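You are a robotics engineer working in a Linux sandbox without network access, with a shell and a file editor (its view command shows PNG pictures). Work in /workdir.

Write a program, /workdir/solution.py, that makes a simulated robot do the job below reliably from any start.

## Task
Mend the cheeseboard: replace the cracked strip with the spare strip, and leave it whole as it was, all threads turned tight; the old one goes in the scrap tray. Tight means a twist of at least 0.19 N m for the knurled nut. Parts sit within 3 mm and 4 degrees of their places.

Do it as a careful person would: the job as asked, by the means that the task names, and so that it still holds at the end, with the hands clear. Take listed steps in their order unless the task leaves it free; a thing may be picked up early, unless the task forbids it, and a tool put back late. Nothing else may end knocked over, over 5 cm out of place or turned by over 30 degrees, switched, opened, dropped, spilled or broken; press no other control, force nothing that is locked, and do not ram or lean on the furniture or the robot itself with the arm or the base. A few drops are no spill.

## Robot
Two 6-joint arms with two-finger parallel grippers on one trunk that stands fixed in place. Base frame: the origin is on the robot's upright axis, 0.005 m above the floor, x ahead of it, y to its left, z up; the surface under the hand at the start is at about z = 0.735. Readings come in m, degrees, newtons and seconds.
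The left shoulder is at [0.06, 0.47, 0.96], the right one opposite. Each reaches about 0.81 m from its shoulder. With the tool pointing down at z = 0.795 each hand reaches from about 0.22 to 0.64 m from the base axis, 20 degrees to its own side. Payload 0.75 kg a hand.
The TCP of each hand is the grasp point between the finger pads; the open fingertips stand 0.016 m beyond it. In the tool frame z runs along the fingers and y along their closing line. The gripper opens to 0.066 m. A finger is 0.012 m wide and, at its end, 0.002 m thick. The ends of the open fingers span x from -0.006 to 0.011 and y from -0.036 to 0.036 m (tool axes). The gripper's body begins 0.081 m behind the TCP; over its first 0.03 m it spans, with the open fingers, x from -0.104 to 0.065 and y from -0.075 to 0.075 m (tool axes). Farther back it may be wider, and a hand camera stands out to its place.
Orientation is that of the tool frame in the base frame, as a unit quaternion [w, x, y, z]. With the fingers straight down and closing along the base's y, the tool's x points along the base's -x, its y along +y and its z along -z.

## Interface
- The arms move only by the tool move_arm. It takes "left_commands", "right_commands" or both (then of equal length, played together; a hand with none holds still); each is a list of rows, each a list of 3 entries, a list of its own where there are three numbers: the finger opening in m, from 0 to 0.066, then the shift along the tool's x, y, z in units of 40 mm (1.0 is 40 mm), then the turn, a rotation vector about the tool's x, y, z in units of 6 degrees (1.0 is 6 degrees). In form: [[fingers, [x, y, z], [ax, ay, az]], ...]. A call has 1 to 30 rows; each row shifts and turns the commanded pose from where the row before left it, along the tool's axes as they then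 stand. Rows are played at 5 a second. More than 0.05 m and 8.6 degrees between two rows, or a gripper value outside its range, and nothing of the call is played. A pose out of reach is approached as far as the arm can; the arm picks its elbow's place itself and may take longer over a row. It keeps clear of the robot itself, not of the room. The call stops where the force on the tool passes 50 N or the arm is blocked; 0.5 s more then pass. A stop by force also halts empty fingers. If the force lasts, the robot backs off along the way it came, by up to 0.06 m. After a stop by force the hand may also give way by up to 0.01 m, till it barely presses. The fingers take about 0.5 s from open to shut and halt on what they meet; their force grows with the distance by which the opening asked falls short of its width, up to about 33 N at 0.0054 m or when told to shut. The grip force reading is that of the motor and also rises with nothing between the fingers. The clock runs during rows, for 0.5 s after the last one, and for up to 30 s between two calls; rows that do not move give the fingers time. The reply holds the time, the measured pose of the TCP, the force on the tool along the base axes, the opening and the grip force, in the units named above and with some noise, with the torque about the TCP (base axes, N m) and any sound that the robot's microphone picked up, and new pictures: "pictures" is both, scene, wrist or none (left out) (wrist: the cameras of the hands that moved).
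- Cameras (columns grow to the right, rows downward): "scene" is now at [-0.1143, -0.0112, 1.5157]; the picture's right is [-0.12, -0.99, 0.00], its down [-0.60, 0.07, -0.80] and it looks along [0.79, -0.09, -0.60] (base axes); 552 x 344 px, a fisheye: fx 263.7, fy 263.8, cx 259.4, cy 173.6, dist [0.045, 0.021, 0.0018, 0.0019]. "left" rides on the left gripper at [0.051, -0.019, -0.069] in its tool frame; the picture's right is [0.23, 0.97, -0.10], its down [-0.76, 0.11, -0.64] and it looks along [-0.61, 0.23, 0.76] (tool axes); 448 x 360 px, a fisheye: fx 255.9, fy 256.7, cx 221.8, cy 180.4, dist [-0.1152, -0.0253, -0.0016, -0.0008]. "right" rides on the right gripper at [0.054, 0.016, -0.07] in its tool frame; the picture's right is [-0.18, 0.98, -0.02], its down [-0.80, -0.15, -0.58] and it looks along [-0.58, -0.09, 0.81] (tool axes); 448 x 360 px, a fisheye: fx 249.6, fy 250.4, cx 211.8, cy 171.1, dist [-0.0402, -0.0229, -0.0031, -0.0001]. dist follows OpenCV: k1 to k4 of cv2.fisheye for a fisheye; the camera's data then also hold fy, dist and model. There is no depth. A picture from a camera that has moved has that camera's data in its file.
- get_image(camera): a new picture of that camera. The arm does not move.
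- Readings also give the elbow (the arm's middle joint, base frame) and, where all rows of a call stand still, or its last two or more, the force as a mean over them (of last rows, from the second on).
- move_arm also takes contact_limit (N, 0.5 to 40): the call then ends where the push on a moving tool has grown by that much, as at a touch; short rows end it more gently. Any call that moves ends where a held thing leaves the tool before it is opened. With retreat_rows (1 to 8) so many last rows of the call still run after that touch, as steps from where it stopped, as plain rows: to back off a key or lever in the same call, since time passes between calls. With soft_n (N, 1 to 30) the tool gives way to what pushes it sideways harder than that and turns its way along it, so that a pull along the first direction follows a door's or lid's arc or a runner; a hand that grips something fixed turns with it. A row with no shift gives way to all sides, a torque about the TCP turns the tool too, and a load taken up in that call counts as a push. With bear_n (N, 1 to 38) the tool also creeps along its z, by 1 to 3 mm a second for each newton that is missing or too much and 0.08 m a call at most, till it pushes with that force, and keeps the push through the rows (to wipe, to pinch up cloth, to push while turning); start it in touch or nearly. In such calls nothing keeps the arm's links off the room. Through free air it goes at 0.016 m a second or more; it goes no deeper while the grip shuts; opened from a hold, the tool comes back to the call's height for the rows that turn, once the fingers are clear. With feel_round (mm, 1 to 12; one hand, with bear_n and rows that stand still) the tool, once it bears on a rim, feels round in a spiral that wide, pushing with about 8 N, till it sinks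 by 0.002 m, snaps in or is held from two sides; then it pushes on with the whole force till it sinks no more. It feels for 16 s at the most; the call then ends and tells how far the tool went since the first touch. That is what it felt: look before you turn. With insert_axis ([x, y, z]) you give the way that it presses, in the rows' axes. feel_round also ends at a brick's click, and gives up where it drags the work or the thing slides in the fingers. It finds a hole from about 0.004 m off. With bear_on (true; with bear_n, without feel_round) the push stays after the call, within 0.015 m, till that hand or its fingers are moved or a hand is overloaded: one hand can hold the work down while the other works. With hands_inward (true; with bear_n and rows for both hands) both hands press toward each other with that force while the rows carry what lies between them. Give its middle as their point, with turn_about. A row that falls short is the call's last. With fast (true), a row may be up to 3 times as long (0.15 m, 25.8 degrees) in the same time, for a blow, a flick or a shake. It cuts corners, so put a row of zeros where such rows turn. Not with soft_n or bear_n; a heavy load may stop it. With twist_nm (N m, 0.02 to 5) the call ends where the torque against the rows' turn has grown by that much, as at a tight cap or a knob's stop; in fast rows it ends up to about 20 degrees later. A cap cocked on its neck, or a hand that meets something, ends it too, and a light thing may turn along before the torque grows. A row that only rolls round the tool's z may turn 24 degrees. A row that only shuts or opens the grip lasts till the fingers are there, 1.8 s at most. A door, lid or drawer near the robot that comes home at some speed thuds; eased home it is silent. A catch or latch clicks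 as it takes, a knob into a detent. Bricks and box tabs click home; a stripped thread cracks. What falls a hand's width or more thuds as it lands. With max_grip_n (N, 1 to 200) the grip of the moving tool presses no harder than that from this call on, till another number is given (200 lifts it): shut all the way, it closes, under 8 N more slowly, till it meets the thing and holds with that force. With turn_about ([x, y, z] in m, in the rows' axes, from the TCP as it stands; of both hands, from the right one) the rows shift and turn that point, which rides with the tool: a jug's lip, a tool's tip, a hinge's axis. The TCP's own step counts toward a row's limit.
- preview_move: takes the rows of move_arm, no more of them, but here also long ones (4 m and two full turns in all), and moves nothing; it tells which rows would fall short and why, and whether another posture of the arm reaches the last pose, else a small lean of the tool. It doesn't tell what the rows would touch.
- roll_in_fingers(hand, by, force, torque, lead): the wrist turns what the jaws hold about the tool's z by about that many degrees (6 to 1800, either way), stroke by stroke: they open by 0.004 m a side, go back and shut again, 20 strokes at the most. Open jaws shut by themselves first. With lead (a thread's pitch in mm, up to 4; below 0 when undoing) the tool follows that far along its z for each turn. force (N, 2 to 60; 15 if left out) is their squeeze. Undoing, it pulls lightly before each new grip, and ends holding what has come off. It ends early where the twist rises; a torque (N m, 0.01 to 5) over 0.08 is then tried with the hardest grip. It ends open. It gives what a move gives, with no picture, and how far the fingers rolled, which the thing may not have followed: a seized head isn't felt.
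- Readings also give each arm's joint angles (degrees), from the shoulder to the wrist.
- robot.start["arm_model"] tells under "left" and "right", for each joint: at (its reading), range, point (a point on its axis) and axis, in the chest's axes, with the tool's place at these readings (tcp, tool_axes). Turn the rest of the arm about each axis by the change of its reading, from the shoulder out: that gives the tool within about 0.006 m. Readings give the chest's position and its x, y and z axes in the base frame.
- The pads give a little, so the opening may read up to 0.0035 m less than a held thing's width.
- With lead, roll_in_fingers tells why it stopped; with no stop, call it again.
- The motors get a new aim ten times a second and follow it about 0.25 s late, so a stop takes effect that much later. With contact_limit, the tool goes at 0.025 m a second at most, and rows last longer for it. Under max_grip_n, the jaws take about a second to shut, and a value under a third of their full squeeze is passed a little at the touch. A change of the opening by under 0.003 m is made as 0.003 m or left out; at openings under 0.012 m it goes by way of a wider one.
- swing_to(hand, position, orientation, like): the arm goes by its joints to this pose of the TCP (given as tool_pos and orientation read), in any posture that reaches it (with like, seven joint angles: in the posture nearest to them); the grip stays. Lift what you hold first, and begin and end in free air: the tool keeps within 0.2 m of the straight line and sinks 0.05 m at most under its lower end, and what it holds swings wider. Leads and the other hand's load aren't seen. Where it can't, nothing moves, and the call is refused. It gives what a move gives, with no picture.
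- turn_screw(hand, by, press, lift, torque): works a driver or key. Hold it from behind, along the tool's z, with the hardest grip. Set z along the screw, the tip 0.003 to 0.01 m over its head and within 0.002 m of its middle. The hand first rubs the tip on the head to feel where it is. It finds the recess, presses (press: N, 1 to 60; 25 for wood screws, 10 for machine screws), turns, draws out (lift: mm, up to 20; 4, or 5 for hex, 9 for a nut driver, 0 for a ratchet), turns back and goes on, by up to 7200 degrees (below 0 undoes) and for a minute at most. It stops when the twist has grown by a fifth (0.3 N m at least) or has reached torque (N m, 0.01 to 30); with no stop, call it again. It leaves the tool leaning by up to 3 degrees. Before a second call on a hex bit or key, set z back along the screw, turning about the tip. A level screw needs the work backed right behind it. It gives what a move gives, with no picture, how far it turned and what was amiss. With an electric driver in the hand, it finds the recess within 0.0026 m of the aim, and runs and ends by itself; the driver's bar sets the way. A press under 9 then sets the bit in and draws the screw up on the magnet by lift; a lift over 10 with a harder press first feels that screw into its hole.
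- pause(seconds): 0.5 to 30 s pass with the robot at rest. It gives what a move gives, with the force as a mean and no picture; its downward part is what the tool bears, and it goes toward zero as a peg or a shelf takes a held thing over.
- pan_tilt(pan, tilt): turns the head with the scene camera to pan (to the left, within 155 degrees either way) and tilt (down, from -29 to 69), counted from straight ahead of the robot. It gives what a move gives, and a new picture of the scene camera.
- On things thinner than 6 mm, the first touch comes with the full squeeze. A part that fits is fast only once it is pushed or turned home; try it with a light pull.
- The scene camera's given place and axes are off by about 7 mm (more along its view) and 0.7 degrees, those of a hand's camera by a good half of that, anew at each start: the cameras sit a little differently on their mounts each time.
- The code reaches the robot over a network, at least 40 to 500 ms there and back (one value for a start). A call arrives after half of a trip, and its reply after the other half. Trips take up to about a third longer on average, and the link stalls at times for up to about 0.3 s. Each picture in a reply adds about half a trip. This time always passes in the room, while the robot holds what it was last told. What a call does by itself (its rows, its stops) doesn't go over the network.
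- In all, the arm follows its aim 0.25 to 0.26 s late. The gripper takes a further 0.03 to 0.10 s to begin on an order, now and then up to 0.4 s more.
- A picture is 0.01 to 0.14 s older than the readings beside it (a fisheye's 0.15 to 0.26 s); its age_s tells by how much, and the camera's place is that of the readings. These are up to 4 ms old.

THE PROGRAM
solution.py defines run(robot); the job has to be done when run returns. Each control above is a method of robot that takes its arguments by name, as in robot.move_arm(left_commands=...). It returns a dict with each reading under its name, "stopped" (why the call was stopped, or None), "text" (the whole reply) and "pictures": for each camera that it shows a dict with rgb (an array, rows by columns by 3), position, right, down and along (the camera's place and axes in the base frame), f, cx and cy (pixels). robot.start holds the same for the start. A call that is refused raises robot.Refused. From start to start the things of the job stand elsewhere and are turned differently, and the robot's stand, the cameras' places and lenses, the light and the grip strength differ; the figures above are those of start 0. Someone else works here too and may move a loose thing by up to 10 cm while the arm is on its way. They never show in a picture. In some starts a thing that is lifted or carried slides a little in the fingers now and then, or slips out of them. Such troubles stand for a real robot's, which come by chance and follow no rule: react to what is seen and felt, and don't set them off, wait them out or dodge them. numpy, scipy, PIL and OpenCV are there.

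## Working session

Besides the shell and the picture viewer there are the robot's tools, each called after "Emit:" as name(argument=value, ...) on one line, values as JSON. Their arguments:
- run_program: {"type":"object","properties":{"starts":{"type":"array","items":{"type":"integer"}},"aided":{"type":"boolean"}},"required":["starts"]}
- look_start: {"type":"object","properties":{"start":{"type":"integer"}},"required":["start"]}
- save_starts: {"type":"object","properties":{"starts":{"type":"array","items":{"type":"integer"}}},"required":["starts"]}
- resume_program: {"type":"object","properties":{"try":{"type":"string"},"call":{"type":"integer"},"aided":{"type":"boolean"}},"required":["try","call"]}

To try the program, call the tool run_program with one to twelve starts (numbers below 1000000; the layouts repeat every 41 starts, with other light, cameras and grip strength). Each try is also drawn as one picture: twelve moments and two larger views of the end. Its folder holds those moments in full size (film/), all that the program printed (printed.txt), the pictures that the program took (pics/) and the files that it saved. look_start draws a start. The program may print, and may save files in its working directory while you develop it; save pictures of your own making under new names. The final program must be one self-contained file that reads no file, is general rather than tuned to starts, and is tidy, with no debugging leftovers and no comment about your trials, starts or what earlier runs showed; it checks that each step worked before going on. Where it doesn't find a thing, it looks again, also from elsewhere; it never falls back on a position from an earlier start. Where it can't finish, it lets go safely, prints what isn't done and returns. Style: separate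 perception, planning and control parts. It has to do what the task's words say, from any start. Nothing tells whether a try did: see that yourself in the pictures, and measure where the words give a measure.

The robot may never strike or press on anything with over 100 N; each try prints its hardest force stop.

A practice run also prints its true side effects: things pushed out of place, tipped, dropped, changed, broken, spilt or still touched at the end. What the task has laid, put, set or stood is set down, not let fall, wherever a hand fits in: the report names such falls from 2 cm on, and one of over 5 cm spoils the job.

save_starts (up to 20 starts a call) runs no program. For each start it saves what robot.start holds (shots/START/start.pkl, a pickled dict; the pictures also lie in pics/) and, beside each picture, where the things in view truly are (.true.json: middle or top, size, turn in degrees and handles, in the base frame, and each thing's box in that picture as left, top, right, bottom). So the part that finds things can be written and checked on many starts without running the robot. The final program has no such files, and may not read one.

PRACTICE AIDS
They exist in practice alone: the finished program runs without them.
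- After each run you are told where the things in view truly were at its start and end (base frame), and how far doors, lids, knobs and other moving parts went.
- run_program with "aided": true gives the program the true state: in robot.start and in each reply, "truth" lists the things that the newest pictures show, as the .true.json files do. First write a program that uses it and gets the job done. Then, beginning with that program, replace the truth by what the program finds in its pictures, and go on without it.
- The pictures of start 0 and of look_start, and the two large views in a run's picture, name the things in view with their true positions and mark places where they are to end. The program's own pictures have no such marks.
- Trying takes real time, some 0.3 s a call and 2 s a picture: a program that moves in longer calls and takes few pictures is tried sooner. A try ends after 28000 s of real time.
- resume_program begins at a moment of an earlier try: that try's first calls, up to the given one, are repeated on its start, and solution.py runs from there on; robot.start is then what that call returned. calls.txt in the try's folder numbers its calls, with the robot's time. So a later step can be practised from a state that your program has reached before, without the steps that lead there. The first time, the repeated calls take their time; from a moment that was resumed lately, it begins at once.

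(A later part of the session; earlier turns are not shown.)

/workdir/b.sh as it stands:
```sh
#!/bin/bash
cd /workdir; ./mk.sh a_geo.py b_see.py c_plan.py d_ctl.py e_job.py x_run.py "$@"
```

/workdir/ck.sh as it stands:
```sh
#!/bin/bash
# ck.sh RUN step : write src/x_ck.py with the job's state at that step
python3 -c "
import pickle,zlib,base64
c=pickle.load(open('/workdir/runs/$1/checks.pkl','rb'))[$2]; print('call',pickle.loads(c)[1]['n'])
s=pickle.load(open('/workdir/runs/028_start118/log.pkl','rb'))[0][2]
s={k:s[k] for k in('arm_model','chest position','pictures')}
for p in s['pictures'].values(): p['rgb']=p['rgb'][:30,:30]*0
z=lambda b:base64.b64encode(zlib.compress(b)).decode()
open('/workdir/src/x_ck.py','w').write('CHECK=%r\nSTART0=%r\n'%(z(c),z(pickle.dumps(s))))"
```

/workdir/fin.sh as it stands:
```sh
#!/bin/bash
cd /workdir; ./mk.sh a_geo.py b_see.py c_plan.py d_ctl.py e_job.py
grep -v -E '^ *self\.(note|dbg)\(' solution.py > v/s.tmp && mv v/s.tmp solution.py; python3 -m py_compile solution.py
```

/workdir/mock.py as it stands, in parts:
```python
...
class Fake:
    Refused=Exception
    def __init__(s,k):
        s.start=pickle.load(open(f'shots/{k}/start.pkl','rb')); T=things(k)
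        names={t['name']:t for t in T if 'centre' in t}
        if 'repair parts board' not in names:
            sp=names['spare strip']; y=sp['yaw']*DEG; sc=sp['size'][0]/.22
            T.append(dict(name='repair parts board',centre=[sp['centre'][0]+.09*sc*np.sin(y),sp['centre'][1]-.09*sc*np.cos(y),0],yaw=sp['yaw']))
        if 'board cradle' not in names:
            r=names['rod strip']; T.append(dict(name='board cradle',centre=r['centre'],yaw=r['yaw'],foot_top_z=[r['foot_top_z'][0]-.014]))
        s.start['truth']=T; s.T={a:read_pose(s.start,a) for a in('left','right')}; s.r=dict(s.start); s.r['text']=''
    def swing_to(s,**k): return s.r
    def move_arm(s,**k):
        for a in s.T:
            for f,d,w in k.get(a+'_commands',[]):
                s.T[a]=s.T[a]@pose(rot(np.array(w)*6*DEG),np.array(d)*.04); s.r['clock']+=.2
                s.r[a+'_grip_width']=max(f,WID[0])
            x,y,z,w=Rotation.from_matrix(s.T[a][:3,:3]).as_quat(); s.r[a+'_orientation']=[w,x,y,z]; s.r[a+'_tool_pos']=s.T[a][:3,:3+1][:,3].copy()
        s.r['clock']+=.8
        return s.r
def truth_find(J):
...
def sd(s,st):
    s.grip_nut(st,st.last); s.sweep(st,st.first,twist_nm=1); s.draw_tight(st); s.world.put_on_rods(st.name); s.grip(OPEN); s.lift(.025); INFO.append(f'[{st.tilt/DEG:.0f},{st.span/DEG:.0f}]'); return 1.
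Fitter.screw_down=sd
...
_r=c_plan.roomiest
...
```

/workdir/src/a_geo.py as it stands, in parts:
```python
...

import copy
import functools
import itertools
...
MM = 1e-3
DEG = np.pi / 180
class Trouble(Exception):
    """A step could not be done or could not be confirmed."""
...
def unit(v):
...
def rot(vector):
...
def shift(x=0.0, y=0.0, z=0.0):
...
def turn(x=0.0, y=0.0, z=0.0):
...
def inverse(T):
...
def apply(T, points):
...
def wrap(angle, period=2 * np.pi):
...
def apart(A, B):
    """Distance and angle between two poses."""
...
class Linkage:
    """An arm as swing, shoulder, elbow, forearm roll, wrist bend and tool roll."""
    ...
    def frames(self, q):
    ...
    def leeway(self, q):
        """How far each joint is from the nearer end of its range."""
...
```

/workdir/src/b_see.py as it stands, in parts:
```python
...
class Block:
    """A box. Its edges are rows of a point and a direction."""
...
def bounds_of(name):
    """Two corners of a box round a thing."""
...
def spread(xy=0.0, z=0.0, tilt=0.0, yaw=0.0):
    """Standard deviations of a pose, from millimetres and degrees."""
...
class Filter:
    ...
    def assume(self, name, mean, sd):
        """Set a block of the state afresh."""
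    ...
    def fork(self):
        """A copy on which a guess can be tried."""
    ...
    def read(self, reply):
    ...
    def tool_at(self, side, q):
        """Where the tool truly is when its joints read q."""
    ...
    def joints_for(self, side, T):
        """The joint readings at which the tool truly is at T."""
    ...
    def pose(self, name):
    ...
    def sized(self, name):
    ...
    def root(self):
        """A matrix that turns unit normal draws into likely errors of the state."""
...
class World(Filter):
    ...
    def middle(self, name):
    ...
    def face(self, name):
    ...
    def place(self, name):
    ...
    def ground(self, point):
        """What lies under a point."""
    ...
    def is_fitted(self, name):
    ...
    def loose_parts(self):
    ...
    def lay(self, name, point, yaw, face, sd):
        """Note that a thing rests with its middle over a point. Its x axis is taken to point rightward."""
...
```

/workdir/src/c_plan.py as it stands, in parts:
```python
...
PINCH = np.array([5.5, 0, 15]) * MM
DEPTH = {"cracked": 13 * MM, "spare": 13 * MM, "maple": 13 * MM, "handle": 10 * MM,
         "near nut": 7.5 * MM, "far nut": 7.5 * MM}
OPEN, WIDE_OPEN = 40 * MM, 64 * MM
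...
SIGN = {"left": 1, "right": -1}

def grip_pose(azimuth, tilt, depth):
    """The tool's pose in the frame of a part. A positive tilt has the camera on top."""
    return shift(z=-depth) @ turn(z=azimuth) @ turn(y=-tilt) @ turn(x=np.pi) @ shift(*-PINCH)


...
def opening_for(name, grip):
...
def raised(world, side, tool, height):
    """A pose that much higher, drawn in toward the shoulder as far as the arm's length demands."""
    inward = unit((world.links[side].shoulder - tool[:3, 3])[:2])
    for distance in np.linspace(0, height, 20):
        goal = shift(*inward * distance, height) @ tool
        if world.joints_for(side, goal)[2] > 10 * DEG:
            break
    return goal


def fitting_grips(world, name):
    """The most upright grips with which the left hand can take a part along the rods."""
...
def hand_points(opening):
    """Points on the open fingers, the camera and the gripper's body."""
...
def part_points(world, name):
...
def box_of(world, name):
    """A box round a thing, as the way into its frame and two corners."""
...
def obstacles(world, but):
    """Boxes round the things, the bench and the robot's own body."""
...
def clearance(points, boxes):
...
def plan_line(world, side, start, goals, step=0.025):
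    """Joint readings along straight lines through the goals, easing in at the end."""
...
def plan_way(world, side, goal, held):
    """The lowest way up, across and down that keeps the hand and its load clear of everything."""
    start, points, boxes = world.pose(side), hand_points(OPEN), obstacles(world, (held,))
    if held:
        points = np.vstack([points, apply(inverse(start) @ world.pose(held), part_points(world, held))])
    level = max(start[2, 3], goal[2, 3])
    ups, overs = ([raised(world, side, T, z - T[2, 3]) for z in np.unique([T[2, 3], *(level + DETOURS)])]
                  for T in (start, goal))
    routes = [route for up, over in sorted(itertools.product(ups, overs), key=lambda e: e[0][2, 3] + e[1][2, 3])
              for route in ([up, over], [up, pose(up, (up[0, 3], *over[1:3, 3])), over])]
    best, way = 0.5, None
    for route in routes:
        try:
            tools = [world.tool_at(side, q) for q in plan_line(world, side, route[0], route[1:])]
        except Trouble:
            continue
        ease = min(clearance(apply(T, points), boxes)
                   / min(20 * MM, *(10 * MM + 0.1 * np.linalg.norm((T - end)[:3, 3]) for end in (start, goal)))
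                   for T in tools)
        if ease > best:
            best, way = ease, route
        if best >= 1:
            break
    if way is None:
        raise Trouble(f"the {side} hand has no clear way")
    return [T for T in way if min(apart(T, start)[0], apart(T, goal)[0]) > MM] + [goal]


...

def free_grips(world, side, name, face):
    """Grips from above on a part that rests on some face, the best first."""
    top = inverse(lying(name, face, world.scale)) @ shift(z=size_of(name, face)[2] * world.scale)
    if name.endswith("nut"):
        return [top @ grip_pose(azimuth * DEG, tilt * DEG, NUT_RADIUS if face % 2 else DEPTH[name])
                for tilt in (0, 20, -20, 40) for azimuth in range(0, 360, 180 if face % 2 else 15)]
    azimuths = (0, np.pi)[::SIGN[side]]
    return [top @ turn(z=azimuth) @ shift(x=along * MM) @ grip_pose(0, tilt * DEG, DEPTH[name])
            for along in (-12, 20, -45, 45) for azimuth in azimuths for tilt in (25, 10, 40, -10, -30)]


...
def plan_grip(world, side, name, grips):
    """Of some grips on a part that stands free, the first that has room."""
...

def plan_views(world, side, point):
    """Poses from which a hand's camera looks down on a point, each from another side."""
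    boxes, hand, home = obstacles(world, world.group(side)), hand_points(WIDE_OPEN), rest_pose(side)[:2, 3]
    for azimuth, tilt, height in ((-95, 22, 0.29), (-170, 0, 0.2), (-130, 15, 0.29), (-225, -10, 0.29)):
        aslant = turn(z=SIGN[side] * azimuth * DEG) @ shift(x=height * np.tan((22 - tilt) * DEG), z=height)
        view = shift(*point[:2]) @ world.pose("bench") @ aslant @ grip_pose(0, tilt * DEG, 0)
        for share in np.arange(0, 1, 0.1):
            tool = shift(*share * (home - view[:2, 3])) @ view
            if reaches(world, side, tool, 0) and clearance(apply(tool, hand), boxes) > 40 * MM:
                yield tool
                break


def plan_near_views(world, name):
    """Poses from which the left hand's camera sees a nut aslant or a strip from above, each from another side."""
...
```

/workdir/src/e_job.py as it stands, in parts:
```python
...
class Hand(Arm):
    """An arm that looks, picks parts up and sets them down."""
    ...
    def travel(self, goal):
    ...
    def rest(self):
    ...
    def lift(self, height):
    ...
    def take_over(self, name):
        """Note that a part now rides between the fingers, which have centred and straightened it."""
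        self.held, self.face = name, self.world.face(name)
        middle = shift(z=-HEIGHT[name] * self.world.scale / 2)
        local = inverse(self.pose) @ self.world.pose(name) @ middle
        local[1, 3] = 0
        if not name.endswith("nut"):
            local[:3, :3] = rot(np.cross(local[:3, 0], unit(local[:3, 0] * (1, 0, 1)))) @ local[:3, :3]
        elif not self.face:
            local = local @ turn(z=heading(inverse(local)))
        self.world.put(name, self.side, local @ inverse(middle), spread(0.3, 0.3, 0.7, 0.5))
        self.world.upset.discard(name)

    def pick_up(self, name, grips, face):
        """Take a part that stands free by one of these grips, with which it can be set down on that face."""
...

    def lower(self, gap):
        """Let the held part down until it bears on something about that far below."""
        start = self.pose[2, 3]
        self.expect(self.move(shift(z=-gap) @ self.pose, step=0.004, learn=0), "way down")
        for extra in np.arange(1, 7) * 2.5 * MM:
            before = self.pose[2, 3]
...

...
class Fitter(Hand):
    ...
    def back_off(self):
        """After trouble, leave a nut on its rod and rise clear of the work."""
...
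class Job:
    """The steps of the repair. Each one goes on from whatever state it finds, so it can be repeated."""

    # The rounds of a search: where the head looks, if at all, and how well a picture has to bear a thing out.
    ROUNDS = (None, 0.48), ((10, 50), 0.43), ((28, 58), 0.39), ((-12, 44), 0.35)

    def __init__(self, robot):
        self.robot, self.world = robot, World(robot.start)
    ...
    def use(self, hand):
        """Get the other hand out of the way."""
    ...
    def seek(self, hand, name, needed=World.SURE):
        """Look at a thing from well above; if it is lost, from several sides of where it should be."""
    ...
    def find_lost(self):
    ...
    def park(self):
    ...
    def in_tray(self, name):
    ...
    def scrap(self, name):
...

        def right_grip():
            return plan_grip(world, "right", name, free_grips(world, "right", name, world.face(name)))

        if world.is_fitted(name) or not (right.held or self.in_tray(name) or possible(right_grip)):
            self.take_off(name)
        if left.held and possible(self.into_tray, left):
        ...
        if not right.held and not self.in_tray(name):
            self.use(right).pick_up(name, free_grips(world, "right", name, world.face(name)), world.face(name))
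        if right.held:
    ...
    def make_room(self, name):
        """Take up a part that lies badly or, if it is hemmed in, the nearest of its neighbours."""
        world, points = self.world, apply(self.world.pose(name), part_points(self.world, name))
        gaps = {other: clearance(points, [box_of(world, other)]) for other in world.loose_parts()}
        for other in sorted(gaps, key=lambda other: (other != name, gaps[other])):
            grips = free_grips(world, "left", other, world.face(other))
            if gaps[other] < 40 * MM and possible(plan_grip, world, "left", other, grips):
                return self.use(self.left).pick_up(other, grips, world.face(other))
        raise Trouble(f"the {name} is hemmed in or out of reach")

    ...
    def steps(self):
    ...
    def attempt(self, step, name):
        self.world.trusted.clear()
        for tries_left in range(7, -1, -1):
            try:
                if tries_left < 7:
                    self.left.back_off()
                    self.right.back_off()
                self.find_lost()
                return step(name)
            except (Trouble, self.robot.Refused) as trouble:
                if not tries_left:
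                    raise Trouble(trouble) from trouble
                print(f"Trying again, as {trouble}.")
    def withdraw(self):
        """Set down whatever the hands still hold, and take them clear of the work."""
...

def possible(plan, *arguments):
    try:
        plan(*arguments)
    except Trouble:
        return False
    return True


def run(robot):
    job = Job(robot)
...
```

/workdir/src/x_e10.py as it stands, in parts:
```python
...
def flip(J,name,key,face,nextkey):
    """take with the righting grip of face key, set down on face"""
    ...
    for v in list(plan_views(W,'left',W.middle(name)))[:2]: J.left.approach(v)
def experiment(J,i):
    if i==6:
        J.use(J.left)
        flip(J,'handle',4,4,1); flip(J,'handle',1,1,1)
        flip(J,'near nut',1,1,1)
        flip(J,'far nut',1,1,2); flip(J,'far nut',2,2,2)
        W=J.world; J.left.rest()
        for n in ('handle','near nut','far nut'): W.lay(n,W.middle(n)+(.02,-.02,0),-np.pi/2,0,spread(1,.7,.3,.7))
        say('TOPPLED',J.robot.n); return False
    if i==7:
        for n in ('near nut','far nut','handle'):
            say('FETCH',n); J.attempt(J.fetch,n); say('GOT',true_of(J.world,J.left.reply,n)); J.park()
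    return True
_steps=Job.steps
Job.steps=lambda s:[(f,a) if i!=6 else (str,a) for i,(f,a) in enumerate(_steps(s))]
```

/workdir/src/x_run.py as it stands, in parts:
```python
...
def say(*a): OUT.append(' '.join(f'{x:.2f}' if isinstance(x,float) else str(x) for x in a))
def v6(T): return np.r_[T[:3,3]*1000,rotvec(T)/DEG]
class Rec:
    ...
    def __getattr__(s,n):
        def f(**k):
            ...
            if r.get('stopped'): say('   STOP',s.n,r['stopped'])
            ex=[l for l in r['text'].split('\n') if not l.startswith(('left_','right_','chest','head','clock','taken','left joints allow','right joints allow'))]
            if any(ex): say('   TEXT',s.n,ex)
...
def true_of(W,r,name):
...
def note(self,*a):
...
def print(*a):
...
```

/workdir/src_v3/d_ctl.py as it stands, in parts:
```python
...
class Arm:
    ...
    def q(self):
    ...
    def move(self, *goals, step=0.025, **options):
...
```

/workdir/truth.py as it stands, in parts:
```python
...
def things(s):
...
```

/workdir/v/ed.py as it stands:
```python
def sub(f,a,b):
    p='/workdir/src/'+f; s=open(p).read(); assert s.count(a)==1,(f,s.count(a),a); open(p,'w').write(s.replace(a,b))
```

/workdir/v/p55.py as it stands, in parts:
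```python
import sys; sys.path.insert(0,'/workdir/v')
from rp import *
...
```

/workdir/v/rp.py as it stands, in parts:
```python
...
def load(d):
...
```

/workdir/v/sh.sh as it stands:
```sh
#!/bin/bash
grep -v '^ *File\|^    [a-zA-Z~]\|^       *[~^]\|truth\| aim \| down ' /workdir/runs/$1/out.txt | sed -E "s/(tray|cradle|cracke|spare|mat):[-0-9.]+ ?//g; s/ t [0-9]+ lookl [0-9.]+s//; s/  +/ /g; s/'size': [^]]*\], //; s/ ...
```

```bash
cd /workdir; cat > v/e1.py <<'E'
import sys; sys.path.insert(0,'/workdir/v')
from ed import sub
sub('c_plan.py','''as far as the arm's length demands."""''','''as far as elbow and wrist demand."""''')
sub('c_plan.py','''        if world.joints_for(side, goal)[2] > 10 * DEG:
''','''        q = world.joints_for(side, goal)
        if q[2] > 10 * DEG and q[4] < 123 * DEG:
''')
sub('c_plan.py','''    best, way = 0.5, None
    for route in routes:
        try:
            tools = [world.tool_at(side, q) for q in plan_line(world, side, route[0], route[1:])]
        except Trouble:
            continue
''','''    best, way = 0.5, None
    for route in routes:
        try:
            tools = [world.tool_at(side, q) for q in plan_line(world, side, route[0], route[1:])]
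        except Trouble:
            continue
        goals = [T for T in route if min(apart(T, start)[0], apart(T, goal)[0]) > MM] + [goal]
''')
sub('c_plan.py','''        if ease > best:
            best, way = ease, route
''','''        if ease > best and possible(plan_line, world, side, start, goals):
            best, way = ease, goals
''')
sub('c_plan.py','''    return [T for T in way if min(apart(T, start)[0], apart(T, goal)[0]) > MM] + [goal]
''','''    return way
''')
sub('e_job.py','''def possible(plan, *arguments):
    try:
        plan(*arguments)
    except Trouble:
        return False
    return True


''','')
sub('c_plan.py','''def grip_pose(azimuth''','''def possible(plan, *arguments):
    try:
        plan(*arguments)
    except Trouble:
        return False
    return True


def grip_pose(azimuth''')
sub('e_job.py','''        self.world.trusted.clear()
        for tries_left in range(7, -1, -1):
            try:
                if tries_left < 7:
                    self.left.back_off()
                    self.right.back_off()
                self.find_lost()
                return step(name)
            except (Trouble, self.robot.Refused) as trouble:
                if not tries_left:
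''','''        """Do a step. After trouble, get clear and try again, now and then from the resting pose."""
        self.world.trusted.clear()
        for count in range(1, self.TRIES + 1):
            try:
                if count > 1:
                    self.left.back_off()
                    self.right.back_off()
                if count % 3 == 0:
                    self.use(self.left).rest()
                self.find_lost()
                return step(name)
            except (Trouble, self.robot.Refused) as trouble:
                if count == self.TRIES:
''')
sub('e_job.py','''((-12, 44), 0.35)
''','''((-12, 44), 0.35)
    TRIES = 8
''')
E
python3 v/e1.py
cat > rmock.py <<'E'
"""randomised kinematic dry run"""
from mock import *
import mock
mock.INFO=INFO=[]
c_plan.roomiest=mock._r
Job.find_lost=lambda s:None
_pu=Hand.pick_up; RS=[None]; MOVES=[0]
def pu(s,name,grips,face):
    W=s.world; rs=RS[0]
    if MOVES[0] and rs.random()<.25:
        MOVES[0]-=1; g=plan_grip(W,s.side,name,grips); s.fingers=opening_for(name,g); s.travel(shift(z=.075)@W.pose(name)@g)
        p,yaw,f=W.place(name)
        for _ in range(99):
            a=rs.uniform(0,6.3); d=rs.uniform(.03,.1)*np.array([np.cos(a),np.sin(a),0]); W.lay(name,p+d,yaw,f,spread())
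            c=clearance(apply(W.sized(name),Block(*bounds_of(name),.002).lines[:,:3]),obstacles(W,(name,'mat','bench')))
            if c>GAP and W.middle(name)[0]>.2: break
        INFO.append(f'<{name} {(W.middle(name)[:2]*1000).round()} gap {c*1000:.0f}>')
        W.lost.add(name); 
        for v in list(plan_views(W,s.side,W.middle(name)))[:1]: s.travel(v)
        W.lost.discard(name)
        if 'nut' in name:
            k=0
            for v in plan_near_views(W,name):
                if possible(plan_way,W,'left',v,None): s.travel(v); k+=1
            INFO.append(f'views{k}')
        raise Trouble('moved')
    _pu(s,name,grips,face)
Hand.pick_up=pu; GAP=float(os.environ.get('GAP',.001))
_to=Hand.take_over
def to(s,name):
    _to(s,name); rs=RS[0]; t=s.world.things[name]
    if 'nut' not in name and rs.random()<.3: t.local=shift(*PINCH)@shift(rs.normal()*.002,0,abs(rs.normal())*.002)@turn(y=rs.normal()*2*DEG)@shift(*-PINCH)@t.local
Hand.take_over=to
def pr(*a):
    if str(a[0]).startswith(('Trying','The left','The right')) and 'moved' not in a[0]: INFO.append('['+a[0][17:]+' '.join(x.name for x in traceback.extract_tb(sys.exc_info()[2])[1:])+']')
e_job.print=pr
def build(seed):
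    k=seed%40; rs=RS[0]=np.random.default_rng(seed); INFO.clear(); MOVES[0]=2
    R=Rec(Fake(k)); J=Job(R); truth_find(J); W=J.world
    W.mean+=W.root()@rs.normal(size=W.root().shape[1])*np.isin(np.arange(len(W.mean)),np.r_[W.index['left zero'],W.index['right zero']])
    W.assume('scale',[rs.uniform(.93,1.08)],[.01]); W.assume('bench',[rs.uniform(.729,.752)],[.001])
    return R,J,W
if __name__=='__main__':
  for seed in map(int,sys.argv[1:]):
    R,J,W=build(seed); t=time.time(); f=build; a=''
    try:
        J.use(J.left).rest()
        for n in W.LOOSE: J.seek(J.right if n=='tray' else J.left,n)
        for f,a in J.steps(): J.attempt(f,a)
        J.withdraw(); res='ok' if '[' not in ''.join(i for i in INFO if i[0]!='<') else 'RETRY'
    except Trouble as e: res=f'FAIL {f.__name__} {a} {e}'
    builtins.print(seed,seed%40,res,round(R._r.r['clock']),R.n,f'{time.time()-t:.0f}s',*dict.fromkeys(INFO)); sys.stdout.flush()
E
sed -i 's/    Refused=Exception/    class Refused(Exception): pass/' mock.py
cat > rmock.sh <<'E'
export OMP_NUM_THREADS=1; python3 rmock.py $(seq $1 2 $2) > v/r1.txt 2>&1 & python3 rmock.py $(seq $(($1+1)) 2 $2) > v/r2.txt 2>&1; wait; cat v/r1.txt v/r2.txt | sort -n > v/r.txt; grep -c ' ok ' v/r.txt; grep -v ' ok ' v/r.txt | cut -c1-330 | head -30
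E
bash rmock.sh 0 39
```

```text
0
0 0 RETRY 907 442 13s <cracked [371. 152.] gap 13> <spare [633. 387.] gap 79> [0,330] [-48,108]
1 1 RETRY 903 441 19s <near nut [342. 591.] gap 74> views4 [0,336] <far nut [250. 542.] gap 54> views3 [-8,156]
2 2 RETRY 751 356 13s <handle [356. 495.] gap 10> [0,330]
3 3 RETRY 732 346 13s [0,336] [0,330]
4 4 RETRY 920 446 14s <near nut [400. 478.] gap 34> views4 [0,336] [-40,108]
5 5 RETRY 800 399 15s <spare [522. 363.] gap 39> <near nut [390. 590.] gap 48> views4 [0,330] [-8,186]
6 6 RETRY 790 400 13s [0,330] [-8,144]
7 7 RETRY 871 421 12s <spare [488. 404.] gap 20> <spare [562. 390.] gap 84> [0,330] [-24,132]
8 8 RETRY 759 353 13s <maple [424. 369.] gap 28> [0,330]
9 9 RETRY 776 370 15s <spare [408. 428.] gap 43> <maple [222. 316.] gap 17> [0,330] [0,336]
10 10 RETRY 873 415 13s <handle [278. 402.] gap 25> [0,330] [-24,132]
11 11 RETRY 924 435 17s <maple [373. 335.] gap 3> <near nut [379. 535.] gap 14> views4 [0,330] [-16,132]
12 12 RETRY 770 363 16s <near nut [405. 469.] gap 65> views4 [0,330]
13 13 RETRY 886 424 13s [0,330] [-32,114]
14 14 RETRY 800 371 16s <maple [435. 462.] gap 47> [0,336] <far nut [323. 491.] gap 130> views4
15 15 RETRY 745 355 16s <maple [459. 492.] gap 2> [0,336] [0,330]
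16 16 RETRY 764 356 14s <cracked [250. 123.] gap 38> [0,330]
17 17 RETRY 895 430 13s <cracked [268.  21.] gap 23> <handle [258. 393.] gap 62> [0,336] [-24,138]
18 18 RETRY 839 390 14s [0,336] [-16,156]
19 19 RETRY 915 443 19s <handle [296. 392.] gap 46> [0,330] <far nut [406. 529.] gap 212> views4 [-40,120]
20 20 RETRY 982 478 18s <near nut [391. 509.] gap 34> views4 <near nut [402. 550.] gap 76> [0,336] [-40,102]
21 21 RETRY 794 390 13s <maple [468. 445.] gap 14> [0,330] [-8,180]
22 22 RETRY 778 367 16s <spare [452. 431.] gap 38> <near nut [462. 530.] gap 84> views4 [0,330]
23 23 RETRY 874 410 13s <maple [440. 409.] gap 29> <maple [411. 350.] gap 27> [0,330] [-16,144]
24 24 RETRY 872 422 12s [0,330] [-40,114]
25 25 RETRY 859 409 12s [0,330] [-32,126]
26 26 RETRY 972 476 16s [0,336] <far nut [395. 479.] gap 198> views4 <far nut [383. 533.] gap 186> [-32,102]
27 27 RETRY 760 354 13s <spare [451. 604.] gap 58> [0,336] [0,330]
28 28 RETRY 767 383 13s <spare [425. 362.] gap 12> [0,336] [-8,174]
29 29 RETRY 865 410 13s <cracked [354.  55.] gap 26> [0,336] [-32,138]
```

```bash
cd /workdir; sed -E 's/ \[-?[0-9]+,[0-9]+\]//g' v/r.txt | grep -E "FAIL|\[the " | cut -c1-330 | head; sed -i "s/; INFO.append(f'\[{st.tilt\/DEG:.0f},{st.span\/DEG:.0f}\]')//" mock.py; bash rmock.sh 40 105
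```

```text
36 36 FAIL scrap cracked the cracked is hemmed in or out of reach 647 317 9s <cracked [394. 106.] gap 19> <handle [325. 376.] gap 79> [the cracked is hemmed in or out of reach.scrap take_off make_room]
56
54 14 FAIL scrap cracked the cracked is hemmed in or out of reach 461 196 7s <cracked [286.  41.] gap 25> <cracked [231.  45.] gap 39> [the cracked is hemmed in or out of reach.scrap take_off make_room]
66 26 FAIL fit_strip spare the spare cannot be taken 1924 1233 39s <spare [406. 325.] gap 7> <far nut [411. 478.] gap 7> views4 [the spare cannot be taken.fit_strip fetch]
71 31 FAIL scrap cracked the cracked is hemmed in or out of reach 445 192 7s <cracked [236.  40.] gap 48> [the cracked is hemmed in or out of reach.scrap take_off make_room]
75 35 FAIL scrap cracked the cracked is hemmed in or out of reach 434 191 7s <cracked [ 225. -140.] gap 33> [the cracked is hemmed in or out of reach.scrap take_off make_room]
76 36 FAIL fit_strip maple the maple cannot be taken 2183 1254 34s <maple [452. 368.] gap 11> <far nut [373. 463.] gap 11> views4 [the maple cannot be taken.fit_strip fetch]
77 37 FAIL fit_strip maple the maple is hemmed in or out of reach 676 331 7s <cracked [297.  66.] gap 38> <maple [246. 384.] gap 40> [the maple is hemmed in or out of reach.fit_strip fetch make_room]
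79 39 FAIL scrap cracked the cracked is hemmed in or out of reach 431 190 7s <cracked [ 203. -102.] gap 16> [the cracked is hemmed in or out of reach.scrap take_off make_room]
99 19 FAIL scrap cracked the cracked is hemmed in or out of reach 577 267 7s <cracked [238. -81.] gap 45> [the cracked is hemmed in or out of reach.scrap take_off make_room]
101 21 FAIL fit_strip maple the maple cannot be taken 2421 1323 40s <cracked [338. 130.] gap 44> <maple [394. 429.] gap 14> [the maple cannot be taken.fit_strip fetch]
102 22 FAIL fit_strip handle the handle is hemmed in or out of reach 537 253 10s <handle [262. 325.] gap 62> <handle [207. 294.] gap 10> [the handle is hemmed in or out of reach.fit_strip fetch make_room]
```

```bash
cd /workdir; cat > v/rd.py <<'E'
import sys; sys.path.insert(0,'/workdir'); import os; os.chdir('/workdir')
from rmock import *
import rmock
P=builtins.print
def rooms(W,side,name,grips):
    g0=W.ground(W.middle(name)); names=[n for n in W.things if n not in(name,g0)]+['pedL','pedR','base']; boxes=obstacles(W,(name,g0,'bench')); out=[]
    for g in grips:
        pts=apply(W.pose(name)@g,hand_points(opening_for(name,g))); c=[clearance(pts,[b]) for b in boxes]; T=W.pose(name)@g
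        e,w,_=W.links[side].frames(W.joints_for(side,T)); fa=clearance(np.linspace(e[:3,3],w[:3,3],20),boxes)
        lw=np.minimum(*(W.links[side].leeway(W.joints_for(side,shift(z=z)@T))-Linkage.EASE for z in(0,.075)))/DEG
        out.append((min(min(c)*1000-4,lw.min(),fa*1000-45),f'{names[np.argmin(c)]}{min(c)*1000:.0f} j{lw.argmin()}:{lw.min():.0f} fa{fa*1000:.0f}'))
    return [o[1] for o in sorted(out,reverse=True)[:3]]
for seed in map(int,sys.argv[1:]):
    R,J,W=build(seed); Job.TRIES=4
    try:
        J.use(J.left).rest()
        for n in W.LOOSE: J.seek(J.right if n=='tray' else J.left,n)
        for f,a in J.steps(): J.attempt(f,a)
        P(seed,'ok')
    except Trouble as e:
        if J.left.held: J.park()
        P(seed,e,{n:(W.middle(n)[:2]*1000).round().astype(int).tolist() for n in W.loose_parts()+['mat','cradle']})
        P('  fit',rooms(W,'left',a,fitting_grips(W,a)),'freeL',rooms(W,'left',a,free_grips(W,'left',a,0)),'freeR',rooms(W,'right',a,free_grips(W,'right',a,0)) if a=='cracked' else '')
E
export OMP_NUM_THREADS=1; python3 v/rd.py 36 54 66 71 75 76 > v/a.txt & python3 v/rd.py 77 79 99 101 102 > v/b.txt; wait; cat v/a.txt v/b.txt | cut -c1-300
```

```text
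36 the cracked is hemmed in or out of reach {'cracked': [394, 106], 'spare': [560, 381], 'maple': [474, 362], 'handle': [325, 376], 'near nut': [504, 501], 'far nut': [448, 505], 'mat': [471, 387], 'cradle': [482, 90]}
  fit ['board3 j1:27 fa80'] freeL ['board3 j4:27 fa116', 'board3 j4:24 fa87', 'board3 j4:26 fa93'] freeR ['board3 j1:3 fa85', 'board3 j1:3 fa85', 'board3 j1:10 fa86']
54 the cracked is hemmed in or out of reach {'cracked': [231, 45], 'spare': [433, 433], 'maple': [357, 405], 'handle': [285, 402], 'near nut': [363, 550], 'far nut': [319, 549], 'mat': [341, 430], 'cradle': [380, 136]}
  fit ['base0 j5:13 fa136'] freeL ['base0 j5:9 fa136', 'base0 j5:15 fa137', 'base0 j5:12 fa136'] freeR ['base0 j5:9 fa138', 'base0 j5:8 fa137', 'base0 j5:13 fa139']
66 the spare cannot be taken {'cracked': [350, -286], 'spare': [406, 325], 'maple': [440, 308], 'handle': [341, 291], 'near nut': [372, 456], 'far nut': [300, 459], 'mat': [415, 335], 'cradle': [436, 39]}
  fit ['maple2 j4:25 fa171'] freeL ['maple4 j4:32 fa156', 'maple4 j4:34 fa161', 'maple4 j1:36 fa168'] freeR 
71 the cracked is hemmed in or out of reach {'cracked': [236, 40], 'spare': [466, 454], 'maple': [405, 429], 'handle': [306, 429], 'near nut': [395, 568], 'far nut': [354, 568], 'mat': [371, 454], 'cradle': [399, 159]}
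  fit ['base0 j4:18 fa132'] freeL ['base0 j5:9 fa135', 'base0 j5:9 fa135', 'base0 j5:8 fa135'] freeR ['base0 j5:9 fa137', 'base0 j5:16 fa135', 'base0 j5:14 fa136']
75 the cracked is hemmed in or out of reach {'cracked': [225, -140], 'spare': [400, 424], 'maple': [280, 395], 'handle': [345, 397], 'near nut': [325, 537], 'far nut': [283, 535], 'mat': [304, 421], 'cradle': [344, 127]}
  fit ['base0 j1:-0 fa134'] freeL ['base0 j5:9 fa117', 'base0 j5:6 fa118', 'base0 j5:4 fa134'] freeR ['base0 j5:9 fa138', 'base0 j5:8 fa138', 'base0 j5:5 fa115']
76 the maple cannot be taken {'cracked': [333, -210], 'maple': [452, 368], 'handle': [404, 348], 'near nut': [503, 498], 'far nut': [373, 463], 'mat': [471, 387], 'cradle': [482, 90]}
  fit ['handle2 j4:30 fa180'] freeL ['handle2 j4:29 fa182', 'handle2 j1:26 fa53', 'handle2 j4:31 fa164'] freeR 
77 the maple is hemmed in or out of reach {'cracked': [375, -268], 'maple': [246, 384], 'handle': [349, 326], 'near nut': [406, 487], 'far nut': [348, 497], 'mat': [419, 363], 'cradle': [440, 58]}
  fit ['pedL0 j4:4 fa59'] freeL ['pedL3 j2:18 fa83', 'pedL1 j5:8 fa76', 'pedL0 j5:9 fa90'] freeR 
79 the cracked is hemmed in or out of reach {'cracked': [203, -102], 'spare': [427, 406], 'maple': [365, 364], 'handle': [295, 364], 'near nut': [365, 514], 'far nut': [326, 514], 'mat': [342, 406], 'cradle': [373, 111]}
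  fit ['base0 j5:6 fa123'] freeL ['base0 j5:9 fa107', 'base0 j5:7 fa125', 'base0 j5:6 fa125'] freeR ['base0 j5:8 fa140', 'base0 j5:7 fa141', 'base0 j5:6 fa142']
99 the cracked is hemmed in or out of reach {'cracked': [238, -81], 'spare': [471, 356], 'maple': [309, 45], 'handle': [316, 362], 'near nut': [421, 468], 'far nut': [361, 463], 'mat': [420, 344], 'cradle': [424, 59]}
  fit ['base0 j5:5 fa140'] freeL ['base2 j5:7 fa140', 'base2 j5:5 fa141', 'base2 j5:4 fa141'] freeR ['base2 j4:16 fa145', 'base2 j5:21 fa145', 'base2 j5:19 fa144']
101 the maple cannot be taken {'cracked': [376, -165], 'maple': [394, 429], 'handle': [353, 405], 'near nut': [421, 560], 'far nut': [355, 557], 'mat': [403, 450], 'cradle': [447, 157]}
  fit ['handle0 j4:21 fa160'] freeL ['handle0 j5:24 fa115', 'handle0 j5:22 fa84', 'handle0 j5:21 fa55'] freeR 
102 the handle is hemmed in or out of reach {'cracked': [338, -224], 'handle': [207, 294], 'near nut': [396, 479], 'far nut': [357, 482], 'mat': [363, 373], 'cradle': [368, 77]}
  fit ['base0 j4:8 fa53'] freeL ['pedL0 j4:9 fa47', 'base0 j5:6 fa125', 'base0 j5:5 fa125'] freeR 
```

```bash
cd /workdir; cat > v/e1.py <<'E'
import sys; sys.path.insert(0,'/workdir/v')
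from ed import sub
sub('c_plan.py','''def free_grips(world, side, name, face):
    """Grips from above on a part that rests on some face, the best first."""
''','''def free_grips(world, side, name, face, lean=0, depth=None):
    """Grips from above on a part that rests on some face, the best first."""
''')
sub('c_plan.py','''    azimuths = (0, np.pi)[::SIGN[side]]
    return [top @ turn(z=azimuth) @ shift(x=along * MM) @ grip_pose(0, tilt * DEG, DEPTH[name])
            for along in (-12, 20, -45, 45) for azimuth in azimuths for tilt in (25, 10, 40, -10, -30)]
''','''    line = top @ shift(z=-(depth or DEPTH[name])) @ turn(x=lean * DEG)
    return [line @ turn(z=azimuth) @ shift(x=along * MM) @ grip_pose(0, tilt * DEG, 0)
            for along in (-12, 20, -45, 45) for azimuth in (0, np.pi)[::SIGN[side]] for tilt in (25, 10, 40, -10, -30)]
''')
sub('c_plan.py','''def plan_views(world''','''def plan_free_grip(world, side, name):
    """Any grip on a part that stands free: next to other things, a shallow one or one that leans away from them."""
    for lean, depth in ((0, None), (12, None), (-12, None), (0, 7 * MM), (24, None), (-24, None)):
        with contextlib.suppress(Trouble):
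            return plan_grip(world, side, name, free_grips(world, side, name, world.face(name), lean, depth))
    raise Trouble(f"the {name} is hemmed in or out of reach")


def plan_views(world''')
sub('a_geo.py','import copy\n','import contextlib\nimport copy\n')
sub('e_job.py','''        if not name.endswith("nut"):
            local[:3, :3] = rot(np.cross(local[:3, 0], unit(local[:3, 0] * (1, 0, 1)))) @ local[:3, :3]
''','''        if not name.endswith("nut"):
            local[:3, :3] = rot(np.cross(local[:3, 0], unit(local[:3, 0] * (1, 0, 1)))) @ local[:3, :3]
            lean = wrap(np.arctan2(local[1, 2], local[1, 1]), np.pi / 2)
            local = local @ turn(x=lean * (abs(lean) > 5 * DEG))
''')
sub('e_job.py','''    def lower(self, gap):''','''    def pick_up_anyhow(self, name):
        self.pick_up(name, [plan_free_grip(self.world, self.side, name)], self.world.face(name))

    def lower(self, gap):''')
sub('e_job.py','''
        def right_grip():
            return plan_grip(world, "right", name, free_grips(world, "right", name, world.face(name)))

        if world.is_fitted(name) or not (right.held or self.in_tray(name) or possible(right_grip)):''',
'''        if world.is_fitted(name) or not (right.held or self.in_tray(name) or possible(plan_free_grip, world, "right", name)):''')
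sub('e_job.py','''self.use(right).pick_up(name, free_grips(world, "right", name, world.face(name)), world.face(name))''','''self.use(right).pick_up_anyhow(name)''')
sub('e_job.py','''if it is hemmed in, the nearest of its neighbours."""
        world, points = self.world, apply(self.world.pose(name), part_points(self.world, name))
        gaps = {other: clearance(points, [box_of(world, other)]) for other in world.loose_parts()}
        for other in sorted(gaps, key=lambda other: (other != name, gaps[other])):
            grips = free_grips(world, "left", other, world.face(other))
            if gaps[other] < 40 * MM and possible(plan_grip, world, "left", other, grips):
                return self.use(self.left).pick_up(other, grips, world.face(other))
''','''if it is hemmed in, the neighbour that is most in the hand's way."""
        world = self.world
        grip = free_grips(world, "left", name, world.face(name))[0]
        hand = apply(world.pose(name) @ grip, hand_points(opening_for(name, grip)))
        gaps = {other: clearance(hand, [box_of(world, other)]) for other in world.loose_parts()}
        for other in sorted(gaps, key=lambda other: (other != name, gaps[other])):
            if gaps[other] < 30 * MM and possible(plan_free_grip, world, "left", other):
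                return self.use(self.left).pick_up_anyhow(other)
''')
E
python3 v/e1.py; sed -n '/def scrap/,/def fetch/p' src/e_job.py; export OMP_NUM_THREADS=1; python3 v/rd.py 36 54 66 71 75 76 > v/a.txt & python3 v/rd.py 77 79 99 101 102 > v/b.txt; wait; cat v/a.txt v/b.txt | cut -c1-300
```

```text
    def scrap(self, name):
        """Bring a strip to the tray; where the left hand cannot reach that, by way of the bench and the right hand."""
        world, left, right = self.world, self.left, self.right
        if world.is_fitted(name) or not (right.held or self.in_tray(name) or possible(plan_free_grip, world, "right", name)):
            self.take_off(name)
        if left.held and possible(self.into_tray, left):
            left.set_down(self.into_tray(left), "tray")
        elif left.held:
            left.set_down(plan_relay(world, name, left.hold, left.face))
        if not right.held and not self.in_tray(name):
            self.use(right).pick_up_anyhow(name)
        if right.held:
            right.set_down(self.into_tray(right), "tray")
        if not self.in_tray(name):
            raise Trouble(f"the {name} is not in the tray")

    def fetch(self, name):
36 ok
54 ok
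66 ok
71 ok
75 ok
76 ok
77 ok
79 ok
99 ok
101 ok
102 ok
```

```bash
cd /workdir; python3 - <<'E'
s=open('/workdir/src/x_e10.py').read()
a=s.index('def experiment'); b=s.index('_steps=Job')
s=s[:a]+'''def experiment(J,i):
    W=J.world
    if i==6:
        J.use(J.left)
        for n,lean,depth in (('maple',24,None),('handle',-24,None),('spare',12,None),('spare',0,7*MM)):
            say('LEAN',n,lean,depth)
            try: J.left.pick_up(n,free_grips(W,'left',n,0,lean,depth),0)
            except Trouble as e: say('NO',e); continue
            say('GOT',true_of(W,J.left.reply,n)); J.park(); say('PUT',true_of(W,J.left.reply,n))
        for h,x,y in ((J.left,.21,.05),(J.right,.21,-.08),(J.left,.235,.40)):
            V=W.fork(); V.lay('cracked',np.array([x,y,0]),-np.pi/2,0,spread())
            try: g=V.pose('cracked')@plan_free_grip(V,h.side,'cracked')
            except Trouble as e: say('NO',e); continue
            J.use(h).fingers=OPEN; h.travel(shift(z=.035)@g); h.move(g,step=.008); h.note('NEAR',v6(inverse(g)@h.pose),g[:3,2]); h.lift(.06)
        flip(J,'handle',4,4,1); flip(J,'handle',1,1,1)
        J.left.rest()
        for n in ('handle',): W.lay(n,W.middle(n)+(.02,-.02,0),-np.pi/2,0,spread(1,.7,.3,.7))
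        say('TOPPLED',J.robot.n); return False
    if i==7:
        for n in ('handle',):
            say('FETCH',n); J.attempt(J.fetch,n); say('GOT',true_of(J.world,J.left.reply,n)); J.park()
    return True
'''+s[b:]
open('/workdir/src/x_e12.py','w').write(s)
E
./ck.sh 028_start118 6; ./b.sh x_ck.py x_e12.py; (bash rmock.sh 106 305 > v/rall.txt 2>&1 &); sleep 3
```

```text
call 331
```

Emit:
resume_program(try="028_start118", call=331, aided=true)

```text
start 118: the program ran to its end; ended at 1151 s after 218 calls; force stops 2, the hardest at 71 N; side effects: none; picture: runs/036_start118/film.png
truly, at the start (base frame, m): rod strip middle [0.482, 0.09, 0.841], turned -94.0 degrees; padauk board strip middle [0.482, 0.09, 0.783], turned -94.0 degrees; maple board strip middle [0.482, 0.09, 0.803], turned -94.0 degrees; spare strip middle [0.56, 0.381, 0.762], turned -94.0 degrees; maple board strip middle [0.482, 0.09, 0.869], turned -94.0 degrees; handle strip middle [0.482, 0.09, 0.904], turned -94.0 degrees; knurled nut middle [0.487, 0.165, 0.933], turned -94.0 degrees; knurled nut middle [0.478, 0.016, 0.933], turned -94.0 degrees; cracked strip middle [0.482, 0.09, 0.836], turned -94.0 degrees; scrap tray top [0.333, -0.21, 0.737], turned -100.0 degrees; scrap tray middle [0.333, -0.21, 0.753], turned -100.0 degrees; board cradle middle [0.482, 0.09, 0.75], turned -94.0 degrees
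truly, at the end (base frame, m): rod strip middle [0.483, 0.091, 0.841], turned -94.0 degrees; padauk board strip middle [0.482, 0.091, 0.783], turned -93.0 degrees; maple board strip middle [0.482, 0.091, 0.803], turned -94.0 degrees; spare strip middle [0.524, 0.358, 0.762], turned -93.0 degrees; maple board strip middle [0.413, 0.364, 0.755], turned -95.0 degrees; handle strip middle [0.353, 0.394, 0.764], turned -94.0 degrees; cracked strip middle [0.336, -0.209, 0.757], turned -101.0 degrees; scrap tray top [0.333, -0.21, 0.737], turned -100.0 degrees; repair parts board middle [0.472, 0.386, 0.74], turned -94.0 degrees; board cradle middle [0.482, 0.09, 0.75], turned -94.0 degrees; scrap tray middle [0.333, -0.21, 0.753], turned -100.0 degrees
Trying again, as the handle is not seen in its place.
end 549
```

```bash
cd /workdir; v/sh.sh 036_start118 190 | grep -E "LEAN|NO |GOT|PUT|NEAR|STOP|TEXT|hold|find|face|FLIP|TOPP" | sed -E "s/(near n|far nu):[-0-9.]+ ?//g; s/'name': //; s/'foot_top_z.*//" | head -60
```

```text
LEAN maple 24 None
NO the fingers did not shut on the maple
LEAN handle -24 None
355 maple:0.70 handle:0.36 | hold [-11.25 0.08 -11.53 0.05 -25.2 0.09]
GOT {'handle strip', 'centre': [0.469, 0.359, 0.777], 'yaw': -94.0, 'tilt': 1, 
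358 maple:0.77 handle:0.47 | hold [-11.28 0.09 -11.59 0.05 -25.4 0.1 ]
PUT {'handle strip', 'centre': [0.374, 0.436, 0.764], 'yaw': -93.0, 'tilt': 0, 
LEAN spare 12 None
NO the fingers did not shut on the spare
LEAN spare 0 0.01
386 maple:0.69 handle:0.44 | hold [-13.31 -0.07 -8.19 -0.18 -25.37 0.23]
GOT {'spare strip', 'centre': [0.562, 0.381, 0.775], 'yaw': -93.0, 'tilt': 0, 
389 maple:0.76 handle:0.22 | hold [-13.43 -0. -9.19 -0.16 -24.78 0.35]
PUT {'spare strip', 'centre': [0.524, 0.358, 0.762], 'yaw': -93.0, 'tilt': 0, 
399 NEAR [ 0.89 -1.38 -1.62 -0.26 0.23 0.07] [-0.4 -0.17 -0.9 ] | F [-3.1, 4.8, 2.3] [0.19, 0.18, -0.09] w 40.00
405 NEAR [ 1.46 0.08 -1.46 0.07 0. -0.23] [-0.4 0.17 -0.9 ] | F [-3.3, -3.5, 3.4] [-0.09, 0.13, 0.11] w 40.00
411 NEAR [ 0.38 0.49 -1.32 0.03 -0.17 0.13] [-0.2 0.17 -0.96] | F [2.1, -0.6, 2.7] [0.15, 0.18, -0.04] w 40.00
 STOP 420 stopped in row 5 (left hand): the force on the tool passed its limit at 71 N (the readings are from after the stop); the commanded pose is now the measured one
 TEXT 420 ['stops so far: 1, the hardest at 71 N', 'stopped in row 5 (left hand): the force on the tool passed its limit at 71 N (the readings are from after the stop); the commanded pose is
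 TEXT 421 ['stops so far: 1, the hardest at 71 N']
 TEXT 422 ['stops so far: 1, the hardest at 71 N']
 TEXT 423 ['stops so far: 1, the hardest at 71 N']
 TEXT 424 ['stops so far: 1, the hardest at 71 N']
 TEXT 425 ['stops so far: 1, the hardest at 71 N']
 TEXT 426 ['stops so far: 1, the hardest at 71 N']
 TEXT 427 ['stops so far: 1, the hardest at 71 N']
 TEXT 428 ['stops so far: 1, the hardest at 71 N']
428 maple:0.85 handle:0.75 | hold [ 4.46 -0.12 -13.54 1.18 -40.33 3.55]
 TEXT 429 ['stops so far: 1, the hardest at 71 N']
 TEXT 430 ['stops so far: 1, the hardest at 71 N']
 TEXT 431 ['stops so far: 1, the hardest at 71 N']
 TEXT 432 ['stops so far: 1, the hardest at 71 N']
432 handle:0.54 | hold [ 4.96 -0.13 -13.27 1.27 -40.81 3.4 ]
 TEXT 433 ['stops so far: 1, the hardest at 71 N']
 TEXT 434 ['stops so far: 1, the hardest at 71 N']
 TEXT 435 ['stops so far: 1, the hardest at 71 N']
 TEXT 436 ['stops so far: 1, the hardest at 71 N']
 TEXT 437 ['stops so far: 1, the hardest at 71 N']
 TEXT 438 ['stops so far: 1, the hardest at 71 N']
 TEXT 439 ['stops so far: 1, the hardest at 71 N']
FLIPPED handle 4 {'handle strip', 'centre': [0.467, 0.333, 0.851], 'yaw': 172.0, 'tilt': 90, 
 TEXT 440 ['stops so far: 1, the hardest at 71 N']
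 TEXT 441 ['stops so far: 1, the hardest at 71 N']
 TEXT 442 ['stops so far: 1, the hardest at 71 N']
 TEXT 443 ['stops so far: 1, the hardest at 71 N']
 TEXT 444 ['stops so far: 1, the hardest at 71 N']
 TEXT 445 ['stops so far: 1, the hardest at 71 N']
 TEXT 446 ['stops so far: 1, the hardest at 71 N']
 TEXT 447 ['stops so far: 1, the hardest at 71 N']
 TEXT 448 ['stops so far: 1, the hardest at 71 N']
 TEXT 449 ['stops so far: 1, the hardest at 71 N']
 TEXT 450 ['stops so far: 1, the hardest at 71 N']
 TEXT 451 ['stops so far: 1, the hardest at 71 N']
451 handle:0.48 | hold [ 0.88 -1.11 -21.83 -85.36 -32.9 32.42]
 TEXT 452 ['stops so far: 1, the hardest at 71 N']
 TEXT 453 ['stops so far: 1, the hardest at 71 N']
 TEXT 454 ['stops so far: 1, the hardest at 71 N']
454 maple:0.82 handle:0.83 | hold [ 1.17 -1.4 -21.76 -85.9 -32.75 32.66]
 TEXT 455 ['stops so far: 1, the hardest at 71 N']
 TEXT 456 ['stops so far: 1, the hardest at 71 N']
```

```bash
cd /workdir; sed -i "s/'left joints allow','right joints allow'/'left joints allow','right joints allow','stop'/" src/x_run.py; v/sh.sh 036_start118 130 | grep -v TEXT | sed -n '/^411/,$p' | grep -E "^41|^42|NO |GOT|PUT|NEAR|STOP|find|face|FLIP|TOPP" | sed -E "s/(near n|far nu):[-0-9.]+ ?//g; s/'name': //; s/'foot_top_z.*//" | head -30; python3 - <<'E'
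import pickle
L=pickle.load(open('/workdir/runs/036_start118/log.pkl','rb'))
for n in list(range(339,344))+list(range(372,377))+list(range(417,423)):
    f,k,r=L[n-331]; c=k.get('left_commands',[[None]]); print(n,f,len(c),c[0][0],r['left_tool_pos'],r['left_grip_width'],r['left_wrist_force'])
E
```

```text
411 NEAR [ 0.38 0.49 -1.32 0.03 -0.17 0.13] [-0.2 0.17 -0.96] | F [2.1, -0.6, 2.7] [0.15, 0.18, -0.04] w 40.00
415 ('handle',) maple:0.82 handle:0.18 
418 ('handle',) maple:0.84 handle:0.20 
 STOP 420 stopped in row 5 (left hand): the force on the tool passed its limit at 71 N (the readings are from after the stop); the
425 maple:0.80 handle:0.07 
428 maple:0.85 handle:0.75 | hold [ 4.46 -0.12 -13.54 1.18 -40.33 3.55]
FLIPPED handle 4 {'handle strip', 'centre': [0.467, 0.333, 0.851], 'yaw': 172.0, 'tilt': 90, 
 STOP 459 stopped in row 1 (left hand): the force on the tool passed its limit at 50 N (the readings are from after the stop); the
FLIPPED handle 1 {'handle strip', 'centre': [0.352, 0.35, 0.753], 'yaw': -94.0, 'tilt': 90, 
TOPPLED 464
 find left maple True moved [ 7. -0. 1.] yaw -95 face 0 support 0.83 
 find left handle True moved [-20. 20. -10.] yaw -93 face 1 support 0.59 
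 find left handle True moved [-20. 20. -10.] yaw -93 face 1 support 0.59 
 face 1 -93 [0.62 0.58 0.64 0.65] 0.62
 face 3 -93 [0.42 0.45 0.51 0.46] 0.46
GOT {'handle strip', 'centre': [0.356, 0.394, 0.777], 'yaw': -94.0, 'tilt': 0, 
339 move_arm 1 0.04 [0.3942, 0.3855, 0.798] 0.0404 [0.6, 0.3, 2.6]
340 move_arm 8 0.04 [0.3936, 0.3855, 0.7631] 0.0404 [-3.5, 1.5, 3.4]
341 move_arm 8 0.04 [0.3925, 0.3861, 0.7629] 0.0404 [-4.0, 0.0, 3.0]
342 move_arm 1 0.04 [0.3926, 0.3861, 0.7628] 0.0404 [-2.3, 0.0, 3.0]
343 move_arm 1 0.0 [0.3933, 0.3857, 0.7631] 0.0272 [-4.4, -0.2, 6.4]
372 move_arm 8 0.04 [0.5561, 0.4021, 0.7772] 0.0396 [0.9, -0.9, 3.1]
373 move_arm 1 0.04 [0.5561, 0.4021, 0.7769] 0.0396 [1.0, -0.5, 2.3]
374 move_arm 1 0.0 [0.5564, 0.4022, 0.7768] 0.0238 [1.0, 0.2, 3.0]
375 move_arm 1 0.04 [0.5544, 0.4026, 0.7744] 0.0398 [-6.3, -0.5, 2.3]
376 swing_to 1 None [0.5543, 0.4024, 0.7745] 0.0398 [-2.3, -0.2, -0.6]
417 move_arm 4 0.04 [0.3472, 0.4468, 0.8139] 0.04 [1.2, 0.3, 2.7]
418 move_arm 1 0.04 [0.3472, 0.4468, 0.8138] 0.04 [0.5, 0.2, 4.3]
419 move_arm 8 0.04 [0.3598, 0.4476, 0.7928] 0.0404 [-2.5, -0.5, 26.5]
420 move_arm 8 0.04 [0.345, 0.4469, 0.7897] 0.04 [1.3, 0.7, -4.2]
421 swing_to 1 None [0.3428, 0.4486, 0.7858] 0.04 [0.8, -0.3, 2.6]
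422 move_arm 8 0.04 [0.3414, 0.4474, 0.7708] 0.04 [-2.9, -0.2, 3.6]
```

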